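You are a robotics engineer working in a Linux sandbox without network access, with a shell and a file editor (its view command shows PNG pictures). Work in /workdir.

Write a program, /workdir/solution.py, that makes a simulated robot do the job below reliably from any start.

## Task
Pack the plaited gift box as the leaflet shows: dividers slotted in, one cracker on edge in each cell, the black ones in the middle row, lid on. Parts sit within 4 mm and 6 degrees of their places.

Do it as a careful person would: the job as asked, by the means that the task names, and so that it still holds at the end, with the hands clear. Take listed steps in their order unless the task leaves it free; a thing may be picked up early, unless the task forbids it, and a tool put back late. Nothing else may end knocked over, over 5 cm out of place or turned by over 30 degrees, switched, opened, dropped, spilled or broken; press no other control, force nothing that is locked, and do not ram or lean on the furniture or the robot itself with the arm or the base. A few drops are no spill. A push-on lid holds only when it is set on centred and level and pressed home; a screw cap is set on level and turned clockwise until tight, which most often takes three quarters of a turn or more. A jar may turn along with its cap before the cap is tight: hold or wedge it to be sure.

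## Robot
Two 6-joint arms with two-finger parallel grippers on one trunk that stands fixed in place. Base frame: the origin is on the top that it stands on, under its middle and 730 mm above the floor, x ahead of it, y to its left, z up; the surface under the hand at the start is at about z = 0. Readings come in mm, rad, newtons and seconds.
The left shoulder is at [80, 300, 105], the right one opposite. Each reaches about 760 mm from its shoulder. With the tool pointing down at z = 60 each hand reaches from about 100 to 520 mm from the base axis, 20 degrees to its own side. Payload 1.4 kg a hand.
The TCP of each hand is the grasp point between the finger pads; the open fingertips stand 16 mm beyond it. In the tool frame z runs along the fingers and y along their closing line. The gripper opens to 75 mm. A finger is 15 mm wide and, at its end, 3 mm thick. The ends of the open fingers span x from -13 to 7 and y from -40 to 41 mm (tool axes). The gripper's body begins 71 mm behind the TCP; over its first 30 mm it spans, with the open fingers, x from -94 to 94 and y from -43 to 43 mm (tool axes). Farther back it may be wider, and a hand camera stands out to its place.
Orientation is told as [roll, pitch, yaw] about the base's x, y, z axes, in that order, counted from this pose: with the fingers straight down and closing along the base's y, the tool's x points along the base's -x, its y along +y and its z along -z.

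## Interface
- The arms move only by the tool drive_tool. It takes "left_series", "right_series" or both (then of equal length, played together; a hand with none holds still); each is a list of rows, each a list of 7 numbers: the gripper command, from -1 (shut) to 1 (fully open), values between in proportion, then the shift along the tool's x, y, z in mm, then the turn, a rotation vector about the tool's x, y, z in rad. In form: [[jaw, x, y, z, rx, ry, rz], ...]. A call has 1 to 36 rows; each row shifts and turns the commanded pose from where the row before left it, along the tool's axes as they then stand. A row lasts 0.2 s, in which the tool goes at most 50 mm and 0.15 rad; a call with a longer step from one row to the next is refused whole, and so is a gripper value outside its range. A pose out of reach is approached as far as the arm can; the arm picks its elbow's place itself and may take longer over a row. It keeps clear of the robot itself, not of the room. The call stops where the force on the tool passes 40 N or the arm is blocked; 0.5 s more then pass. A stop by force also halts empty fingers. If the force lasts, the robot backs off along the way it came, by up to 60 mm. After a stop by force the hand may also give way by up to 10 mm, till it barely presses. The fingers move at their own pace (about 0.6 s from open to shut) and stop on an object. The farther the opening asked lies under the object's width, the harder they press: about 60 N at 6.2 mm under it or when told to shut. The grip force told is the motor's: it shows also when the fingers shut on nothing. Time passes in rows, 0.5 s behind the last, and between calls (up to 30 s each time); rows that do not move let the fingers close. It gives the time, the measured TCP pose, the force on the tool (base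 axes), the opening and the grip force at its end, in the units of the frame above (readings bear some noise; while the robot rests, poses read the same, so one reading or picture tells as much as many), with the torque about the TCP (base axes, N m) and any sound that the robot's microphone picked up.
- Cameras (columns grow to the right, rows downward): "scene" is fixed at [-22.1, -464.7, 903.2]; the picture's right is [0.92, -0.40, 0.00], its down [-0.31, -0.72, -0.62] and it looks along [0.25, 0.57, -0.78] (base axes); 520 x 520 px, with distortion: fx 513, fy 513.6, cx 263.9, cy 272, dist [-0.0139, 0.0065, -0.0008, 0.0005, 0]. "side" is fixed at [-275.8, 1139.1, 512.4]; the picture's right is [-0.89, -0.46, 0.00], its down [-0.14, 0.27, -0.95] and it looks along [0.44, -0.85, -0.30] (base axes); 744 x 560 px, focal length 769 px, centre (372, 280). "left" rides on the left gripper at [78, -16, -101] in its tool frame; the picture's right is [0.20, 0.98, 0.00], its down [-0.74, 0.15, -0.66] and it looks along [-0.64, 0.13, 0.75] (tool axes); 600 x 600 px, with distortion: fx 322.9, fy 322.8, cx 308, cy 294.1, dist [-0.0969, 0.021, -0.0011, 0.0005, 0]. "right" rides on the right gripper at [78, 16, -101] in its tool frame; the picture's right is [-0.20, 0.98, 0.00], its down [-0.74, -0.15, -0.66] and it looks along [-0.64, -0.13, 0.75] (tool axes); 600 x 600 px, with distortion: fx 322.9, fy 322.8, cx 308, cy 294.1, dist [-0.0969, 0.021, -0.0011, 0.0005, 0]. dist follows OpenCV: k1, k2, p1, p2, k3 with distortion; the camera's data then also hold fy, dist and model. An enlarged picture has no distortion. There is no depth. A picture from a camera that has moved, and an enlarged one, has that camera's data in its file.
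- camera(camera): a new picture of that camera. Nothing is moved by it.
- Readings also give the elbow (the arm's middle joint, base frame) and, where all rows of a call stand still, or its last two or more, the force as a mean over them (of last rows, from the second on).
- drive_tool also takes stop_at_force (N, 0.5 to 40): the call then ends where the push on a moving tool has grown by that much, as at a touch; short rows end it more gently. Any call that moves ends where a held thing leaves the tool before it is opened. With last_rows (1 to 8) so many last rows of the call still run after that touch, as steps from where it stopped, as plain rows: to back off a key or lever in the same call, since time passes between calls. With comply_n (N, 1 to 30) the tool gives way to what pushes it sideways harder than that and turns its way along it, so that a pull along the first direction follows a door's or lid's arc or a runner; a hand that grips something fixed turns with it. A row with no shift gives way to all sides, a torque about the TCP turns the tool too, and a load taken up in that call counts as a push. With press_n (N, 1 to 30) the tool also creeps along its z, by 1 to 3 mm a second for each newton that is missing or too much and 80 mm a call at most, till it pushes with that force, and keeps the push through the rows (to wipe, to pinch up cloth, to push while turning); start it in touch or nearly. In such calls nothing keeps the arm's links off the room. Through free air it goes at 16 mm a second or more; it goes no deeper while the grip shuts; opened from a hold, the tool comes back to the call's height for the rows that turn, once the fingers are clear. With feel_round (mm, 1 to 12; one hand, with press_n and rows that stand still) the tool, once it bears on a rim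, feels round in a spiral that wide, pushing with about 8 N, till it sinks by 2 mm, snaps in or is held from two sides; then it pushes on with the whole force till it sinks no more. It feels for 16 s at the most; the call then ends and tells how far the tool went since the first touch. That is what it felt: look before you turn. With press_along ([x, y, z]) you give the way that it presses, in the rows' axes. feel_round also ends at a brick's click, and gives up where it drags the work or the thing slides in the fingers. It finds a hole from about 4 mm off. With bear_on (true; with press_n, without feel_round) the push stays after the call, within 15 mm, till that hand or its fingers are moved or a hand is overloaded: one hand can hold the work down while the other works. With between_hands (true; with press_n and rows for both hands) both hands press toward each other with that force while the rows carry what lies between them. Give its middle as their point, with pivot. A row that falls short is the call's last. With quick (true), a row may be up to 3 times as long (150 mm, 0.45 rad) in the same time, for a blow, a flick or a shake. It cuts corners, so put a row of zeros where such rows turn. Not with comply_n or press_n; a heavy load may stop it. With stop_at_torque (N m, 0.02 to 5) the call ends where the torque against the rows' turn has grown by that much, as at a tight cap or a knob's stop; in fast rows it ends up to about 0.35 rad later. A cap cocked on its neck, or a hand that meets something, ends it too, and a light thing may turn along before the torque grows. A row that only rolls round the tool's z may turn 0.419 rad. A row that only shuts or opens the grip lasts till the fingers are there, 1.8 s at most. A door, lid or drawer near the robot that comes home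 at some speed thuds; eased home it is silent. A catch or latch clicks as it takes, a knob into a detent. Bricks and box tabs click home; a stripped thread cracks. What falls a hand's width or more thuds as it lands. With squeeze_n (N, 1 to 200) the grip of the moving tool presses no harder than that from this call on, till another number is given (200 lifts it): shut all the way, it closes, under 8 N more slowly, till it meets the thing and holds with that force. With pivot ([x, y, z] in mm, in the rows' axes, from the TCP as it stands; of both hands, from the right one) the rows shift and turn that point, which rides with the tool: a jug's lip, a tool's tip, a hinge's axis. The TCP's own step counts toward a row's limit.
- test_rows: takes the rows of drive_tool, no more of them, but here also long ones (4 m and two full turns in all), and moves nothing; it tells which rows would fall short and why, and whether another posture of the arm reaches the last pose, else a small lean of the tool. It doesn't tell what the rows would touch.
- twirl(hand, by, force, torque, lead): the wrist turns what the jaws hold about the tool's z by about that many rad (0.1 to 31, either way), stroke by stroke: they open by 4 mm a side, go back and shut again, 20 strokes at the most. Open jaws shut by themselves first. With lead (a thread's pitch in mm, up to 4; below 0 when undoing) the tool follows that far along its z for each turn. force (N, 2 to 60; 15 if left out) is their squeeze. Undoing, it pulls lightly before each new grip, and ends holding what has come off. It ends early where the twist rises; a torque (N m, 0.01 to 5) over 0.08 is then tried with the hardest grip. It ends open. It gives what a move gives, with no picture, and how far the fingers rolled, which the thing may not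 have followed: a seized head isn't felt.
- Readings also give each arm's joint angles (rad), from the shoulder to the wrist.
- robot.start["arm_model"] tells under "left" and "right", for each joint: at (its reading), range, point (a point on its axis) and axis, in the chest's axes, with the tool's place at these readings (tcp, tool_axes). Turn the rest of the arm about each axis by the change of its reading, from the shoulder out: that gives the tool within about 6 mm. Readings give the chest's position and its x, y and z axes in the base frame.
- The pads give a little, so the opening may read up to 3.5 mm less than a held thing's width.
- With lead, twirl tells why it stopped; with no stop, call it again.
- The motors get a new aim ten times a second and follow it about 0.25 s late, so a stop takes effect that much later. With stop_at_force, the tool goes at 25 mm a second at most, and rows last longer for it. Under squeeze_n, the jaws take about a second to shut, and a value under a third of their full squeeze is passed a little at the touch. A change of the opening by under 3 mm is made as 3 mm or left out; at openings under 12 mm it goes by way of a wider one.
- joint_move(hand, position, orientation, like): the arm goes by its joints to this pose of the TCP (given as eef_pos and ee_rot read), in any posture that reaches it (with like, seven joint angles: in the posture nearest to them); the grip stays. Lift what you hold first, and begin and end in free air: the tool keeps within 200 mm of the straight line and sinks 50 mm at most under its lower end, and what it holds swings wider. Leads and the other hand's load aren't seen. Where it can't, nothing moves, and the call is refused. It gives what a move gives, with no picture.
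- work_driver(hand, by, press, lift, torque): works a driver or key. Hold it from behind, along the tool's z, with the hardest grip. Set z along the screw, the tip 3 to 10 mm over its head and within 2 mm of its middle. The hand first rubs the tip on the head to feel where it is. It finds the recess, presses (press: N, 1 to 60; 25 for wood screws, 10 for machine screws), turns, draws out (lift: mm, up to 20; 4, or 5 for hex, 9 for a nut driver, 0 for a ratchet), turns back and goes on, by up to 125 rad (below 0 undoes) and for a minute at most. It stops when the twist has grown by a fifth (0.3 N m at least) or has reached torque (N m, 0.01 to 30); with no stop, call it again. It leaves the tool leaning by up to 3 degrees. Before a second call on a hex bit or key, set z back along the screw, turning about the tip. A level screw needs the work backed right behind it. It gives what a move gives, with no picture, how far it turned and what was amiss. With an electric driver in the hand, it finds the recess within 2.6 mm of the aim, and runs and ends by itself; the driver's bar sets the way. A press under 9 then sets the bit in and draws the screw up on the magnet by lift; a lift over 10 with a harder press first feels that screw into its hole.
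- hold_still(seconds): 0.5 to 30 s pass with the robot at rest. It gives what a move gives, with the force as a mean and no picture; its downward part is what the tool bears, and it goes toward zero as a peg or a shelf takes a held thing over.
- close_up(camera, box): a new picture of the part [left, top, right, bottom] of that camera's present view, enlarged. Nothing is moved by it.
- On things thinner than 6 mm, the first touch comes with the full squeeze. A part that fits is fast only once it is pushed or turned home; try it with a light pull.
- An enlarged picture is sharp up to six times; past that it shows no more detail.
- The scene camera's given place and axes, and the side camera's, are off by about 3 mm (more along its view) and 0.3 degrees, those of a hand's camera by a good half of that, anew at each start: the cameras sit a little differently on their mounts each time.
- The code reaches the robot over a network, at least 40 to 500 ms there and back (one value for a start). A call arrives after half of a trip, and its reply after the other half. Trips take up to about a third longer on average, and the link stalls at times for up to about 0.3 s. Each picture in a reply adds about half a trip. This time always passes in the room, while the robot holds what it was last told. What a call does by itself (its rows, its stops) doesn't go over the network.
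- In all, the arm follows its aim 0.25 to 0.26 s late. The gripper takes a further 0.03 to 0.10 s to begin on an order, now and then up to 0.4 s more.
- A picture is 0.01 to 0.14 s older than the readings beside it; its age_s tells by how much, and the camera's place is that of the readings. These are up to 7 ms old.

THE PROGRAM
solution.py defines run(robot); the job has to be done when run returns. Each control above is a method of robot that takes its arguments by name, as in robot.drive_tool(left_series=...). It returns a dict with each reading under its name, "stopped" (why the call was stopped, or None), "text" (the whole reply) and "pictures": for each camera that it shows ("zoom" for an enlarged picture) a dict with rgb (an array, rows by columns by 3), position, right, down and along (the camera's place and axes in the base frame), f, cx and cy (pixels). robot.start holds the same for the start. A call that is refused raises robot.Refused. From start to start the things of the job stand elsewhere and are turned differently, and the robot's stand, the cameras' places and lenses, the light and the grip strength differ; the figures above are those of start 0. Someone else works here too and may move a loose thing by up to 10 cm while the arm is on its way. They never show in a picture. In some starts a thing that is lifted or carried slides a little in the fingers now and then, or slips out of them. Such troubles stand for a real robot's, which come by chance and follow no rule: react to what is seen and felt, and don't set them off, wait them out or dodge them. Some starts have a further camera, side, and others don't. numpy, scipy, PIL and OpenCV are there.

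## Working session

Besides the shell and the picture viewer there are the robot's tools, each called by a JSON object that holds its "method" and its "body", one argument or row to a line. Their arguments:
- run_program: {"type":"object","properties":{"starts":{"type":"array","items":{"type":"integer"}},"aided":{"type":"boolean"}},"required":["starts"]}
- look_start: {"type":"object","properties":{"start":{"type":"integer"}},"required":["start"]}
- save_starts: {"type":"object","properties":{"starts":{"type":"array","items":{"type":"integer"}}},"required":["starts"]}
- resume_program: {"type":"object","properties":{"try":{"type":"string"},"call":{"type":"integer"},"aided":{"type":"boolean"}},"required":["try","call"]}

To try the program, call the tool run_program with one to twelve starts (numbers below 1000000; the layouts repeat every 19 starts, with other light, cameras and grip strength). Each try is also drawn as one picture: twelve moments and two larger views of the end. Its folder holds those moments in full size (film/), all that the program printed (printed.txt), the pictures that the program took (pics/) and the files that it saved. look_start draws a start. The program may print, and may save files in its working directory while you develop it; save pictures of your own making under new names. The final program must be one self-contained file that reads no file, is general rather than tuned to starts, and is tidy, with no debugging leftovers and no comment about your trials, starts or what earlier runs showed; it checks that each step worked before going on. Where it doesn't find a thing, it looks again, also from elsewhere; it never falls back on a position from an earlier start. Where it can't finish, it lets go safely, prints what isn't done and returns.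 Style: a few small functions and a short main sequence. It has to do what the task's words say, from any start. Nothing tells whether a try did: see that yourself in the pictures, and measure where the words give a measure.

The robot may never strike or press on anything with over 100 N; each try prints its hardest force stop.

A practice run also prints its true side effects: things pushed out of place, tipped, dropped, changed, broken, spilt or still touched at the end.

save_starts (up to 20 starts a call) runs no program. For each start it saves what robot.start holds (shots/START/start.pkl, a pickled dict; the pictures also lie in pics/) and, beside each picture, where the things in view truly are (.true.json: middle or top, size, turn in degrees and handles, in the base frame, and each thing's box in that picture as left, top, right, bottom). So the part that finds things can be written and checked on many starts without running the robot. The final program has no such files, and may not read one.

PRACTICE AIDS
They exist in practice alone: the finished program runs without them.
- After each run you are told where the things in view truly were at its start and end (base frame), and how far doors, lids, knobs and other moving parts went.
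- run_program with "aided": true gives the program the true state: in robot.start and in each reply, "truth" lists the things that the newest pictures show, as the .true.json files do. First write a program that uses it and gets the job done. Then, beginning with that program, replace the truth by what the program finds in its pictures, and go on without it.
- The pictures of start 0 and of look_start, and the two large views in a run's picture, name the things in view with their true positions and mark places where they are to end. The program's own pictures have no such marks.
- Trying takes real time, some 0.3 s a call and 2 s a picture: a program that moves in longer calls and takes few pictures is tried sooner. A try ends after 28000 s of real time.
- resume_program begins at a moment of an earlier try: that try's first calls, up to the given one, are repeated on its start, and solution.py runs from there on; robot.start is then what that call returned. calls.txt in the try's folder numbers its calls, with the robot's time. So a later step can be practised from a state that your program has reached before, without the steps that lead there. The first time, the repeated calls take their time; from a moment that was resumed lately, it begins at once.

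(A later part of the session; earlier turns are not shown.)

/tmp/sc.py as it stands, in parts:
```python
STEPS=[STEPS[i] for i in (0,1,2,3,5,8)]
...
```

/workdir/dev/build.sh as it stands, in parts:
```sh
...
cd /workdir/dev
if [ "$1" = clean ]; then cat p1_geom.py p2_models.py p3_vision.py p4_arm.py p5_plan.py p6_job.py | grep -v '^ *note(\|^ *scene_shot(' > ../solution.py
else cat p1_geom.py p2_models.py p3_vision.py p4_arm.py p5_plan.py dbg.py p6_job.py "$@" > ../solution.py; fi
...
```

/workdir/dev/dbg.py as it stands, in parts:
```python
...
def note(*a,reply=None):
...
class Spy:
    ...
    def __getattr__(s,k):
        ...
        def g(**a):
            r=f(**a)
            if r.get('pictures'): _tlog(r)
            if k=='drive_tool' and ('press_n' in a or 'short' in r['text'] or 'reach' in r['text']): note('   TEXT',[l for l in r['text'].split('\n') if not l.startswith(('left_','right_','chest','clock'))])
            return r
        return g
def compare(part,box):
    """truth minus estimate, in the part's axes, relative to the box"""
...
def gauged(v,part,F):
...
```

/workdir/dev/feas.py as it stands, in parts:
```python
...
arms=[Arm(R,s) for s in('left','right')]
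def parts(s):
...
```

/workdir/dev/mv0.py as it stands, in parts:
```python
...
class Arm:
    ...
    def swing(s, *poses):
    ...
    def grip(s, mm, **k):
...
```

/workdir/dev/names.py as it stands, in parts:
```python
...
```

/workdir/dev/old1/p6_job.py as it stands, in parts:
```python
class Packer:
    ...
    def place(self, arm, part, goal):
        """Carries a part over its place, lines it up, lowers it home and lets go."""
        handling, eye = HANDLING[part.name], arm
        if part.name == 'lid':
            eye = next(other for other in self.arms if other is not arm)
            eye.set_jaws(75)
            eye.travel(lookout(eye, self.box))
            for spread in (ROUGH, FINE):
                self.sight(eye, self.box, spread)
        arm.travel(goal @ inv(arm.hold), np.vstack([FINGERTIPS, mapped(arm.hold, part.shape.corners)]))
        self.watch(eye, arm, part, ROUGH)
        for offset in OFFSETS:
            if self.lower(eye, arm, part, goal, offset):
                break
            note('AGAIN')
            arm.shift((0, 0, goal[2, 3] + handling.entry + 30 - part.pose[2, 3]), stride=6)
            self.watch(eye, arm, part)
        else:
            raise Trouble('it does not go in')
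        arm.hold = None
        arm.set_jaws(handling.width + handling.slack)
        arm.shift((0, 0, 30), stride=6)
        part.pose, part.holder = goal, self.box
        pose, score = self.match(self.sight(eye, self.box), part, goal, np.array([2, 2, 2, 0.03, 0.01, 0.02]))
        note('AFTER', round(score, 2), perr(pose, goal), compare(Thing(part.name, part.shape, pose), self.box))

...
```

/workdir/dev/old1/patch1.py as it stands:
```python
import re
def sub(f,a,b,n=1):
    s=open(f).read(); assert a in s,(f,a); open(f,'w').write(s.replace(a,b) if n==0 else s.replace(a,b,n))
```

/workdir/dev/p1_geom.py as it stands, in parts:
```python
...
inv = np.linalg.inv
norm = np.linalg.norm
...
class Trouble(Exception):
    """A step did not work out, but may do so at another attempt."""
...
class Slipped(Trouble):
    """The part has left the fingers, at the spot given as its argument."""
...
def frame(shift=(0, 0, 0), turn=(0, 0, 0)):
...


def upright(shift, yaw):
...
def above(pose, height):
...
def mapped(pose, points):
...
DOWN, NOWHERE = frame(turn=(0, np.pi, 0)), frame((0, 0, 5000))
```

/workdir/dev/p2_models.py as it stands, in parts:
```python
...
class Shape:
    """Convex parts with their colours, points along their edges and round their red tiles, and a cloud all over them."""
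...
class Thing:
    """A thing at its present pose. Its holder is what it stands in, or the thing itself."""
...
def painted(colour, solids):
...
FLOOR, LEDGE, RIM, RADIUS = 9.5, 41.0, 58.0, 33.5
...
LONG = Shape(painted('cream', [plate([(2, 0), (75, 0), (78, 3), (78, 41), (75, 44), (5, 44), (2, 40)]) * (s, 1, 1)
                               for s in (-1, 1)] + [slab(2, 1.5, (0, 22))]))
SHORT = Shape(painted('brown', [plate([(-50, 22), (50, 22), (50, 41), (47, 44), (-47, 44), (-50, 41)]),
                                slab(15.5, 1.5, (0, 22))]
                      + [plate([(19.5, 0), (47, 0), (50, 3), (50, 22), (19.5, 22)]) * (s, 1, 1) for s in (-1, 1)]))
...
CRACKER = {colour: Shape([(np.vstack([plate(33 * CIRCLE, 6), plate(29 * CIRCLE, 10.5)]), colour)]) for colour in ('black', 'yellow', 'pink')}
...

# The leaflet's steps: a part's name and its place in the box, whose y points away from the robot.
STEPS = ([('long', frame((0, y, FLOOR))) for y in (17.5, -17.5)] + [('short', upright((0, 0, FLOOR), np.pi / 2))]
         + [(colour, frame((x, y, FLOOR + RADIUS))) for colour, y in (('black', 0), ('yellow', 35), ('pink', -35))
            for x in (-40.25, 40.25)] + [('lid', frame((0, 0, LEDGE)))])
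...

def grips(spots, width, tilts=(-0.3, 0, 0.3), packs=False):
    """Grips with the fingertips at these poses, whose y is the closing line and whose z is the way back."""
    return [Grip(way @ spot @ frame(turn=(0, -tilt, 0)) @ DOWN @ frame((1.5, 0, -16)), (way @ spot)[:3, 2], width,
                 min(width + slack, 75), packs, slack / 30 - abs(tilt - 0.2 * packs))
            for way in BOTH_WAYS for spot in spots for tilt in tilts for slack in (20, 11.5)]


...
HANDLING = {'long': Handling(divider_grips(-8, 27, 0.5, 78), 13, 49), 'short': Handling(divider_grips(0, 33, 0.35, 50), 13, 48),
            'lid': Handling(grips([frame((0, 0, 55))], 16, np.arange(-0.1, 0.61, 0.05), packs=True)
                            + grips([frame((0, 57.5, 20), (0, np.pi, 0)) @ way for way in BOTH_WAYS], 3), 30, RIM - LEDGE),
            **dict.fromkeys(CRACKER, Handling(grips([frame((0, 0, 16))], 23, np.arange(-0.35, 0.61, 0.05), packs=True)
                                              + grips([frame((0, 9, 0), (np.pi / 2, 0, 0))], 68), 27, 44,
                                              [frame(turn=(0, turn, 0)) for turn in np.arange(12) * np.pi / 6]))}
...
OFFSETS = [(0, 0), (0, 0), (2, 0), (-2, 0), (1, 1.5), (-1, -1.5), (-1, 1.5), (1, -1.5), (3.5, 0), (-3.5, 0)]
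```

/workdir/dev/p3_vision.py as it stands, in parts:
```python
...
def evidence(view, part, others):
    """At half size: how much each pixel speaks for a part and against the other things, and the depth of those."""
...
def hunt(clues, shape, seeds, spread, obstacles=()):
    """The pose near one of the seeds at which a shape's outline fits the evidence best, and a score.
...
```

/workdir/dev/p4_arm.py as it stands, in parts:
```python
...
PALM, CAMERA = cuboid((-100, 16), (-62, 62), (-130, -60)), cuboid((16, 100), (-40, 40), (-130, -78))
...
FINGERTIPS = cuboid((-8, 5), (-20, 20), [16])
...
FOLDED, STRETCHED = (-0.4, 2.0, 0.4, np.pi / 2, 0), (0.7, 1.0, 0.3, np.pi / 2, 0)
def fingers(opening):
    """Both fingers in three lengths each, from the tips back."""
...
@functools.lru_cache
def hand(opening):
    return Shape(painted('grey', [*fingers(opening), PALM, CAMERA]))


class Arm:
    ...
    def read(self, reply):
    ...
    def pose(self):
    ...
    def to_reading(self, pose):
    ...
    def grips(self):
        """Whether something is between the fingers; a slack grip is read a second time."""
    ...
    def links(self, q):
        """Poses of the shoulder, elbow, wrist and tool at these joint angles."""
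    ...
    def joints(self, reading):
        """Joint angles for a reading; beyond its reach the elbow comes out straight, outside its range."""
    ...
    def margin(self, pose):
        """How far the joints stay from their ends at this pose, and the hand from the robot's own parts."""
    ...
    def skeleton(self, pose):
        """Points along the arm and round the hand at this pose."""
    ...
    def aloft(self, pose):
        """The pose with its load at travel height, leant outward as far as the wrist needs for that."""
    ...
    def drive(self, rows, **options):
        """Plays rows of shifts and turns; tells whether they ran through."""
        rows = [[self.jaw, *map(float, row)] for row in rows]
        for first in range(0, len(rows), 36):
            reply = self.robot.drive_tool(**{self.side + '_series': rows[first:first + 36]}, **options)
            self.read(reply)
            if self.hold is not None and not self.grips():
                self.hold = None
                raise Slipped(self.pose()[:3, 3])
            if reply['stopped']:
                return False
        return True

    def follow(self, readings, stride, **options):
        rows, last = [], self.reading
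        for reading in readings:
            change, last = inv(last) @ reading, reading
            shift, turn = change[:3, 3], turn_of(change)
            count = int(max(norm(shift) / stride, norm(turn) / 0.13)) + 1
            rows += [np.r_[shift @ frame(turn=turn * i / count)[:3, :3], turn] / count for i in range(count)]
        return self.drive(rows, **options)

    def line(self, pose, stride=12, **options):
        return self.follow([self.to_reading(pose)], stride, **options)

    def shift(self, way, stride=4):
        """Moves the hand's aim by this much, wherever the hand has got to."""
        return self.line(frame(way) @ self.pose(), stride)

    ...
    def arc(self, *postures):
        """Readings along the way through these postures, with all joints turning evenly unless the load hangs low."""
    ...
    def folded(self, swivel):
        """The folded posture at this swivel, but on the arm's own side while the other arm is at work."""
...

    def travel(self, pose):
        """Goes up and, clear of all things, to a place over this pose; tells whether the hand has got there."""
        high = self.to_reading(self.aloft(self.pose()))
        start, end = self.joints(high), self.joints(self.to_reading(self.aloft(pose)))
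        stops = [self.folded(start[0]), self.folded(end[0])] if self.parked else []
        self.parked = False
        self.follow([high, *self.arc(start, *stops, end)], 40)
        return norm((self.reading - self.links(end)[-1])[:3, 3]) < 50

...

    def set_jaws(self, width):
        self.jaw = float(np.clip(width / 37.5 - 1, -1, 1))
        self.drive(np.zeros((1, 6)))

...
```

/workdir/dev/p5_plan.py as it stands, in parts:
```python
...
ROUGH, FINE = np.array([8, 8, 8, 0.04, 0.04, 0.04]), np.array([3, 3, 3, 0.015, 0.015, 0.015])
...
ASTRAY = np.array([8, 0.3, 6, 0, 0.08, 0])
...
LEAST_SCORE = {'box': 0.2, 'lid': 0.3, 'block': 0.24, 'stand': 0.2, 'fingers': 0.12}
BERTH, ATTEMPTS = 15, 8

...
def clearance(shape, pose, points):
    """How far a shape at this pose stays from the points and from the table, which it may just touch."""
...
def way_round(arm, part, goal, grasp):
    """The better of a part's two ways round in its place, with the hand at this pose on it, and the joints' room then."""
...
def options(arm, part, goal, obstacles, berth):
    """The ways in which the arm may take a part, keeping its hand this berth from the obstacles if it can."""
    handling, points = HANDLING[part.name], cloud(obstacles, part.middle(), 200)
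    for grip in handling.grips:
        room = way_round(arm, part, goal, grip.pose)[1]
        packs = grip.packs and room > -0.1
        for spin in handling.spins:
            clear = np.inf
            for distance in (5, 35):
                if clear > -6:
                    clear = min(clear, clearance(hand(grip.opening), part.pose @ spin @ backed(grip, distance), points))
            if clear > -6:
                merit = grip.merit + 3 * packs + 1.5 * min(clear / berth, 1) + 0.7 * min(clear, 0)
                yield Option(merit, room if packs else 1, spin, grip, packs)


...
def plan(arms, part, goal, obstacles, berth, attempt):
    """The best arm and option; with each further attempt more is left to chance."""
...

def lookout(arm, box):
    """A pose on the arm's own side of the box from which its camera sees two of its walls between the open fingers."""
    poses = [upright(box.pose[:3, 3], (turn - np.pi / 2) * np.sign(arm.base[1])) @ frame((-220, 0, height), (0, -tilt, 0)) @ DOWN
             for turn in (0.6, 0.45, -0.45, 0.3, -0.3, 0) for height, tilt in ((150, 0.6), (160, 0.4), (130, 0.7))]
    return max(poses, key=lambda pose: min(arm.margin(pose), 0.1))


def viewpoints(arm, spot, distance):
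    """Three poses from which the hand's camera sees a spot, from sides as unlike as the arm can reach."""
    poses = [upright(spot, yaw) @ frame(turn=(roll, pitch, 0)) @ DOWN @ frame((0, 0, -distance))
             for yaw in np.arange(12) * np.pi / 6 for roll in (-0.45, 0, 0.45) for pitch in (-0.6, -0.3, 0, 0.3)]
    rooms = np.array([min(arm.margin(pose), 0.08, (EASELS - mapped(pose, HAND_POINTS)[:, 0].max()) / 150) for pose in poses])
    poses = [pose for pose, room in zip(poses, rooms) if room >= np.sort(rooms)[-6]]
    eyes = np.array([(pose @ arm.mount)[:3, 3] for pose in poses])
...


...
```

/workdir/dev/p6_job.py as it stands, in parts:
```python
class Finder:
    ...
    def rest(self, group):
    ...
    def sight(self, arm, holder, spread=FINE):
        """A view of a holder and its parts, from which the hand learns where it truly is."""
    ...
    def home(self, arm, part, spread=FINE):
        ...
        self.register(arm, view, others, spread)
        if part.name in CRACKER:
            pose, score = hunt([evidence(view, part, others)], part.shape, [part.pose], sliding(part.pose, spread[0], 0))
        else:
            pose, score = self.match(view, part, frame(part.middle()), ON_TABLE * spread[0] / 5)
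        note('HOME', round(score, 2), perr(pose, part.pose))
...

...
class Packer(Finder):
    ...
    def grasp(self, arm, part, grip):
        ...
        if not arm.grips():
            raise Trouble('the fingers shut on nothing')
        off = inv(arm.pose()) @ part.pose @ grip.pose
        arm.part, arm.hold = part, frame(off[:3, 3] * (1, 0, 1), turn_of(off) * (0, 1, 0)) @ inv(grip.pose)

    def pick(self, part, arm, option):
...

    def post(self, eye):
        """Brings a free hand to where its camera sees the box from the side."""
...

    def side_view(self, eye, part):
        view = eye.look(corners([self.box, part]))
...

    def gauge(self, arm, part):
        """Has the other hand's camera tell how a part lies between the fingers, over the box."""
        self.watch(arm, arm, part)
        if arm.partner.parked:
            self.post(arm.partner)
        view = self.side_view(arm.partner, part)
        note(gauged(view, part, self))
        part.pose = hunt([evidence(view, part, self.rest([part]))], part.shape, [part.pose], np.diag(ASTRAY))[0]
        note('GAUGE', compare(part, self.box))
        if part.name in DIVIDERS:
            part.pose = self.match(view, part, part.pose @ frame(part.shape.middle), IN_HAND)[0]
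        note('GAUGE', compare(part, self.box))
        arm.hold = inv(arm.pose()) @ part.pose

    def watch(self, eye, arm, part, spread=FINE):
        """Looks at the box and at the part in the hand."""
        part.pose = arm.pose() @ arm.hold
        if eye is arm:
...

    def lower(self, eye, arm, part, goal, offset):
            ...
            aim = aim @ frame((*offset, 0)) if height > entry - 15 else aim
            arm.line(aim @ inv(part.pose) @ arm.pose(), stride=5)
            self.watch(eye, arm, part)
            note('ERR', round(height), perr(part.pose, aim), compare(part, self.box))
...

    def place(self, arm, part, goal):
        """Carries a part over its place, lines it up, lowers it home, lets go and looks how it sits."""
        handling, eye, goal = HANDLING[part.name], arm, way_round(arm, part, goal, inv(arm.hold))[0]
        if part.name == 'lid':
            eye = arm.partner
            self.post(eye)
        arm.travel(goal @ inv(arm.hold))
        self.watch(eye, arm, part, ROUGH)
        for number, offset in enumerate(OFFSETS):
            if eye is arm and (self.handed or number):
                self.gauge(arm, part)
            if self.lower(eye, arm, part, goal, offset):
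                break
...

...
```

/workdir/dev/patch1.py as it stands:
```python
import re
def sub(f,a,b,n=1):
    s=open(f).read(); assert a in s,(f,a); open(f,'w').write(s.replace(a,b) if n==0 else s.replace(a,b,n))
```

```bash
cd /workdir/dev; cat > /tmp/p.py <<'E'
from patch1 import sub
s=open('p5_plan.py').read(); i=s.index('def lookout('); j=s.index('def viewpoints(')
s=s[:i]+'''def lookout(arm, box, stances, busy):
    """A pose on the arm's own side of the box for watching it: at the first stance that is in reach and clear of the
    other arm at its busy poses."""
    others = np.vstack([arm.partner.skeleton(pose) for pose in busy])
    poses = [upright(box.pose[:3, 3], (turn - np.pi / 2) * np.sign(arm.base[1])) @ frame((-distance, 0, height), (0, -tilt, 0)) @ DOWN
             for turn, distance, (height, tilt) in itertools.product(*stances)]
    return max(poses, key=lambda pose: min(arm.margin(pose), 0.08, (norm(arm.skeleton(pose)[:, None] - others, axis=2).min() - 80) / 250))


'''+s[j:]
s=s.replace('''BERTH, ATTEMPTS''','''# Stances of a watching hand: turns round the box, distances, and heights with tilts.
AT_CORNER = ((0.6, 0.45, -0.45, 0.3, -0.3), (220, 240, 260), ((150, 0.6), (160, 0.4), (130, 0.7)))
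AT_END = ((0, 0.2, -0.2, 0.4), (200, 225, 250), ((215, 0.3), (195, 0.4), (170, 0.5)))
BERTH, ATTEMPTS''')
open('p5_plan.py','w').write(s)
E
PYTHONPATH=. python3 /tmp/p.py; cat > /tmp/t.py <<'E'
from feas import *
from scipy.spatial.distance import cdist
arms[0].partner,arms[1].partner=arms[::-1]
def show(eye,arm,box,st,busy):
    p=lookout(eye,box,st,busy); d=(p-box.pose)[:3,3]; O=np.vstack([arm.skeleton(b) for b in busy])
    return '%s t%5.2f d%d h%d m%3d/%3d |'%(eye.side[0],np.arctan2(-d[0],abs(d[1])),norm(d[:2]),d[2],eye.margin(p)*100,cdist(eye.skeleton(p),O).min())
for s in (0,1,2,4,6,8,15,16):
    box,T=parts(s); lid=[t for t in T if t.name=='lid']
    g=box.pose@STEPS[-1][1]; arm,op=plan(arms,lid[0],g,[box],4,0); g=way_round(arm,lid[0],g,op.grip.pose)[0]
    out=[show(arm.partner,arm,box,AT_CORNER,[p@op.grip.pose for p in (g,above(g,60))])]
    for arm in arms:
        L=Thing('long',LONG,np.eye(4)); gr=HANDLING['long'].grips[12].pose; g,room=way_round(arm,L,box.pose@STEPS[2][1],gr)
        out.append('%3d '%(room*100)+show(arm.partner,arm,box,AT_END,[above(g,75)@gr]))
    print('%2d'%s,*out)
E
PYTHONPATH=.:$PYTHONPATH python3 /tmp/t.py
```

```text
 0 l t 0.45 d220 h150 m  8/100 |  34 r t-0.00 d200 h195 m 14/101 |  10 l t 0.40 d200 h170 m 11/ 99 |
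 1 l t 0.45 d220 h150 m 13/100 |  20 r t-0.00 d200 h170 m  8/105 |  30 l t-0.00 d200 h195 m  9/101 |
 2 l t 0.60 d219 h129 m 11/102 |   6 r t 0.40 d200 h170 m  8/ 99 |  34 l t-0.00 d200 h195 m 15/101 |
 4 l t 0.45 d240 h150 m 18/111 |  29 r t-0.00 d200 h170 m 20/105 |  22 l t-0.00 d200 h170 m 11/105 |
 6 l t 0.60 d239 h129 m 28/100 |  -9 r t 0.40 d199 h170 m-36/ 84 |  30 l t-0.00 d250 h170 m 25/154 |
 8 l t 0.45 d240 h150 m  9/111 |  20 r t-0.00 d200 h170 m  8/105 |  30 l t-0.00 d200 h195 m  9/101 |
15 l t 0.60 d260 h149 m 18/100 |  -9 r t 0.40 d199 h170 m-36/ 84 |  30 l t-0.00 d250 h170 m 25/154 |
16 l t 0.30 d239 h150 m 12/114 |  23 r t 0.20 d200 h170 m 10/103 |  30 l t-0.00 d200 h195 m  9/101 |
```

```bash
cd /workdir; grep -h -A1 "TEXT" runs/059_*/log.txt | grep -v "other arm" | grep -A1 "out of reach" | grep -v "^--" | paste - - | sed 's/  */ /g; s/TEXT..//; s/hand out of reach, approached as far as the arm can//; s/", ".*z of[^]]*\]"\]//; s/., .*z of[^]]*\]"\]//; s/sum \[[^]]*\]//; s/ F .*//' | cut -c1-210 | awk '{k=$0; gsub(/[0-9.-]+/,"",k); if(c[k]++<3) print}' | head -20; grep -c "out of reach" runs/059_*/log.txt; grep -v "fing \|fit \|^OPEN" runs/059_start147/log.txt | grep -B7 "yellow slip@329" | sed 's/  */ /g' | cut -c1-140
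```

```text
 'left : row 2 (row 2: joint 4 at its end (1 is at the shoulder); short by 4.0 mm and 0.052 rad)	 l t1181 n2  at [331.3 64.7 140.4]
 'left : row 2 (row 2: joint 4 at its end (1 is at the shoulder); short by 3.0 mm and 0.035 rad)	 l t1183 n2  at [332.3 61.6 137.1]
 'right : row 5 (row 5: joint 4 at its end (1 is at the shoulder); short by 4.0 mm and 0.0 rad)	 r t3315 n5  at [ 389.8 -569.6 94.6]
 "right : row 12 (row 12: the arm would meet the robot's body; short by 3.0 mm and 0.07 rad)	 r t3538 n34  at [ 188.5 -313.1 118.7]
 "right : row 21 (row 21: the arm would meet the robot's body; short by 2.0 mm and 0.087 rad)
 r t3868 n37  at [ 172.1 -351.3 130.5]
 r t4379 n3  at [ 263.9 -443. 111.9]
 r t4380 n1  at [ 263.9 -442.4 110.6]
 r t4419 n7  at [ 268.3 -440.7 72. ]
 r t4426 n2  at [ 265.1 -437.4 71. ]
 l t3059 n25  at [175.3 424.7 118.1]
 l t3062 n26  at [175.2 424.7 118.1]
 l t841 n5  at [401.2 76.3 123.3]
 l t1555 n3  at [380.4 131.3 138. ]
runs/059_start146/log.txt:0
runs/059_start147/log.txt:2
runs/059_start148/log.txt:844
runs/059_start149/log.txt:1
runs/059_start150/log.txt:2
runs/059_start151/log.txt:67
 T short(-1,-1,32)y-4 t3
ERR 14 [-1.3 1.1 3.6 0.4 1. -0.9] true-est [ 8.5 -0.2 -7.4] y0 t90
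 r t1602 n2 sum [6.8 1. 4. ] at [329. 16.7 63.2] F [-0.9, -1.1, 0.0] op 22.9 2.6 
 T long(16,-2,32)y-90 t1 short(-1,-1,32)y-5 t0
ERR 9 [-1.2 -1. 3.8 -0.2 0.6 -0.1] true-est [ 8.3 -0.2 -6.7] y-2 t90
SLACK 22.2 0.0
 r t1606 n2 sum [ 7.3 -0.4 4.4] at [329.2 18.5 61.3] F [-0.8, -0.5, 4.0] op 22.2 0.0 
TROUBLE yellow slip@329,18,61
```

```bash
cd /workdir/dev; cat > /tmp/p.py <<'E'
from patch1 import sub
sub('p4_arm.py','''def hand(opening):
    return Shape(painted('grey', [*fingers(opening), PALM, CAMERA]))
''','''def hand(*openings):
    """The room that a hand takes up while its fingers go through these openings."""
    return Shape(painted('grey', [*np.concatenate([fingers(opening) for opening in openings], axis=1), PALM, CAMERA]))
''')
sub('p4_arm.py','''            self.read(reply)
            if self.hold is not None and not self.grips():
                self.hold = None
                raise Slipped(self.pose()[:3, 3])
            if reply['stopped']:
                return False
        return True
''','''            for arm in (self, self.partner):
                arm.read(reply)
                if arm.hold is not None and not arm.grips():
                    arm.hold = None
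                    raise Slipped(arm.pose()[:3, 3])
            if reply['stopped']:
                break
''')
sub('p4_arm.py','"""Plays rows of shifts and turns; tells whether they ran through."""','"""Plays rows of shifts and turns, as far as they go, and notices if either hand loses its part."""')
sub('p4_arm.py','return self.drive(rows, **options)','self.drive(rows)')
sub('p4_arm.py','def follow(self, readings, stride, **options):','def follow(self, readings, stride):')
sub('p4_arm.py','''    def line(self, pose, stride=12, **options):
        return self.follow([self.to_reading(pose)], stride, **options)''','''    def line(self, pose, stride=12):
        self.follow([self.to_reading(pose)], stride)''')
sub('p4_arm.py','return self.line(frame(way)','self.line(frame(way)')
s=open('p4_arm.py').read(); i=s.index('    def travel('); j=s.index('    def set_jaws(')
s=s[:i]+'''    def swing(self, end, fold):
        """Goes up and, clear of all things, to a posture: folded on the way if asked to, or else if it is held up.

        Tells whether it has got there.
        """
        self.parked = False
        for fold in (fold, True):
            high = self.to_reading(self.aloft(self.pose()))
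            start = self.joints(high)
            self.follow([high, *self.arc(start, *[self.folded(start[0]), self.folded(end[0])] * fold, end)], 40)
            if norm((self.reading - self.links(end)[-1])[:3, 3]) < 50:
                return True
            self.shift((0, 0, 40), stride=12)
        return False

    def travel(self, pose):
        """Goes to a place over this pose; tells whether the hand has got there."""
        return self.swing(self.joints(self.to_reading(self.aloft(pose))), self.parked)

    def park(self):
        """Turns the arm outward and stretches it there, out of the way and out of view."""
        self.parked = self.parked or self.swing(np.r_[2.4 * np.sign(self.base[1]), STRETCHED], True)

'''+s[j:]
open('p4_arm.py','w').write(s)
sub('p2_models.py','def grips(spots, width, tilts=(-0.3, 0, 0.3), packs=False):','def grips(spots, width, tilts=(-0.3, 0, 0.3), packs=False, merit=0):')
sub('p2_models.py','packs, slack / 30 - abs','packs, merit + slack / 30 - abs')
sub('p2_models.py','''grips([frame((0, 0, 16))], 23, np.arange(-0.35, 0.61, 0.05), packs=True)
''','''grips([frame((0, 0, 17))], 23, np.arange(-0.35, 0.61, 0.05), packs=True)
                                              + grips([frame((0, 0, 22))], 23, np.arange(-0.3, 0.61, 0.1), packs=True, merit=-0.4)
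''')
sub('p5_plan.py','''            for distance in (5, 35):
                if clear > -6:
                    clear = min(clear, clearance(hand(grip.opening), part.pose''','''            for distance in (-3 if grip.packs else 5, 35):
                if clear > -6:
                    clear = min(clear, clearance(hand(grip.opening, grip.width), part.pose''')
sub('p6_job.py','''            raise Trouble('the fingers shut on nothing')
''','''            raise Trouble('the fingers shut on nothing')
        if arm.opening > grip.width + 1.8:
            raise Trouble('the fingers shut on something else')
''')
s=open('p6_job.py').read(); i=s.index('    def post('); j=s.index('    def side_view(')
s=s[:i]+'''    def post(self, eye, stance):
        """Brings a free hand to a pose from which it watches the box."""
        eye.travel(stance)
        eye.set_jaws(75)
        for spread in (ROUGH, FINE):
            self.sight(eye, self.box, spread)

'''+s[j:]
i=s.index('    def gauge('); j=s.index('    def watch(')
s=s[:i]+'''    def gauge(self, arm, part):
        """Holds a part across the box, where the other hand's camera sees its face and so how it lies between the fingers."""
        eye, grasp = arm.partner, inv(arm.hold)
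        pose = arm.aloft(way_round(arm, part, self.box.pose @ ACROSS, grasp)[0] @ grasp)
        stance = lookout(eye, self.box, AT_END, [pose])
        if eye.margin(stance) > 0 and arm.travel(pose):
            self.post(eye, stance)
            for spread in (ROUGH, FINE):
                self.watch(arm, arm, part, spread)
            view = self.side_view(eye, part)
            note(gauged(view, part, self))
            part.pose = hunt([evidence(view, part, self.rest([part]))], part.shape, [part.pose], np.diag(ASTRAY))[0]
            note('GAUGE', compare(part, self.box))
            arm.hold = inv(arm.pose()) @ part.pose
            eye.park()

'''+s[j:]
open('p6_job.py','w').write(s)
sub('p6_job.py','''        handling, eye, goal = HANDLING[part.name], arm, way_round(arm, part, goal, inv(arm.hold))[0]
        if part.name == 'lid':
            eye = arm.partner
            self.post(eye)
''','''        handling, eye, goal = HANDLING[part.name], arm, way_round(arm, part, goal, inv(arm.hold))[0]
        if part.name == 'lid':
            eye = arm.partner
            self.post(eye, lookout(eye, self.box, AT_CORNER, [above(goal, height) @ inv(arm.hold) for height in (0, 60)]))
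        elif self.handed:
            self.gauge(arm, part)
''')
sub('p6_job.py','''        for number, offset in enumerate(OFFSETS):
            if eye is arm and (self.handed or number):
                self.gauge(arm, part)
''','''        for offset in OFFSETS:
''')
sub('p6_job.py','''            arm.line(aim @ inv(part.pose) @ arm.pose(), stride=5)
''','''            if part.name in CRACKER:
                aim = above(aim, max(0, RIM - 1 - mapped(aim @ inv(arm.hold), FINGERTIPS)[:, 2].min()))
            arm.line(aim @ inv(part.pose) @ arm.pose(), stride=5)
''')
sub('p2_models.py','''STEPS = ([('long', frame((0, y, FLOOR))) for y in (17.5, -17.5)] + [('short', upright((0, 0, FLOOR), np.pi / 2))]''','''ACROSS = upright((0, 0, FLOOR), np.pi / 2)
STEPS = ([('long', frame((0, y, FLOOR))) for y in (17.5, -17.5)] + [('short', ACROSS)]''')
sub('p2_models.py','''# The leaflet's steps: a part's name and its place in the box, whose y points away from the robot.
ACROSS = upright((0, 0, FLOOR), np.pi / 2)
''','''ACROSS = upright((0, 0, FLOOR), np.pi / 2)
# The leaflet's steps: a part's name and its place in the box, whose y points away from the robot.
''')
sub('dbg.py',"('press_n' in a or 'short' in r['text'] or 'reach' in r['text']): note('   TEXT',[l for l in r['text'].split('\\n') if not l.startswith(('left_','right_','chest','clock'))])","'out of reach' in r['text']: note('   TEXT',r['text'].split('as the arm can:')[1].split('\\n')[0][:110])")
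E
PYTHONPATH=. python3 /tmp/p.py; ./build.sh; python3 names.py; grep -n "= arm.line\|if arm.line\|if not arm.line\|arm.shift(.*) *:\|= self.follow\|= self.drive" p?_*.py; cat > /tmp/t.py <<'E'
from feas import *
arms[0].partner,arms[1].partner=arms[::-1]
for s in (0,2,6,16):
    box,T=parts(s); P=[Thing(n,{'long':LONG,'short':SHORT}.get(n) or CRACKER[n],box.pose@p) for n,p in STEPS[:9]]; o=[]; t0=time.time()
    for k in range(3,9):
        part=P[k]; g=part.pose.copy(); part.pose=g@frame((4,0,0)); arm,op=plan(arms,part,g,P[:k]+[box],4,0); part.pose=g
        h=g@op.spin@op.grip.pose; o.append('%s z%.0f t%.2f o%.0f s%.1f'%(arm.side[0],mapped(h,FINGERTIPS)[:,2].min(),np.arcsin(h[2,0]),op.grip.opening,op.spin[0,0]))
    print(s,*o,sep=' | '); print(time.time()-t0)
E
PYTHONPATH=.:$PYTHONPATH python3 /tmp/t.py; PYTHONPATH=.:$PYTHONPATH python3 feas.py "(0,2,4,6,16)"
```

```text
1502 ../solution.py
undefined set()
unknown attrs {'args'}
0 | l z64 t-0.20 o43 s1.0 | l z64 t-0.20 o43 s1.0 | l z64 t-0.20 o34 s1.0 | l z64 t-0.20 o34 s1.0 | l z64 t-0.20 o34 s1.0 | r z64 t-0.20 o34 s1.0
10.432101964950562
2 | r z64 t-0.20 o43 s1.0 | r z64 t-0.20 o43 s1.0 | r z64 t-0.20 o34 s1.0 | r z64 t-0.20 o34 s1.0 | r z64 t-0.20 o34 s1.0 | r z64 t-0.20 o34 s1.0
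10.090455532073975
6 | r z60 t-0.00 o43 s1.0 | r z64 t-0.20 o43 s1.0 | r z64 t-0.20 o34 s1.0 | r z64 t-0.20 o34 s1.0 | r z64 t-0.20 o34 s1.0 | r z64 t-0.20 o34 s1.0
10.232398271560669
16 | l z64 t-0.20 o43 s1.0 | r z64 t-0.20 o43 s1.0 | r z64 t-0.20 o34 s1.0 | r z64 t-0.20 o34 s1.0 | r z64 t-0.20 o34 s1.0 | r z64 t-0.20 o34 s1.0
10.110496520996094
 0 lL 27/-20 lL 18/-20 sL 31/-20 bL  5/30s bR 17/20 yL 13/30s yR 17/25 pL 15/20 pL 17/-45 lR 19/-30 9s
 2 lL 22/30 lL 17/40 sR 20/-30 bL 15/20 bR 19/20 yL 15/25 yR 23/20 pL 21/20 pR 14/30s lR 19/-20 9s
 4 lL 30/20 lL 25/20 sL 26/20 bL  2/20s bR 24/20 yL 16/30s yR 19/20 pL 23/20 pR 16/10 lR 15/-20 9s
 6 lR 26/-20 lR 25/-20 sR 34/-20 bR 16/20 bR 23/20 yR 16/20 yR 22/20 pR 13/20 pR 22/20 lR 17/25 9s
16 lL 31/20 lL 33/20 sL 21/20 bL  7/20s bR 17/10 yL 18/35s yR 27/20 pL 30/20 pR 10/20s lR 25/-20 9s
```

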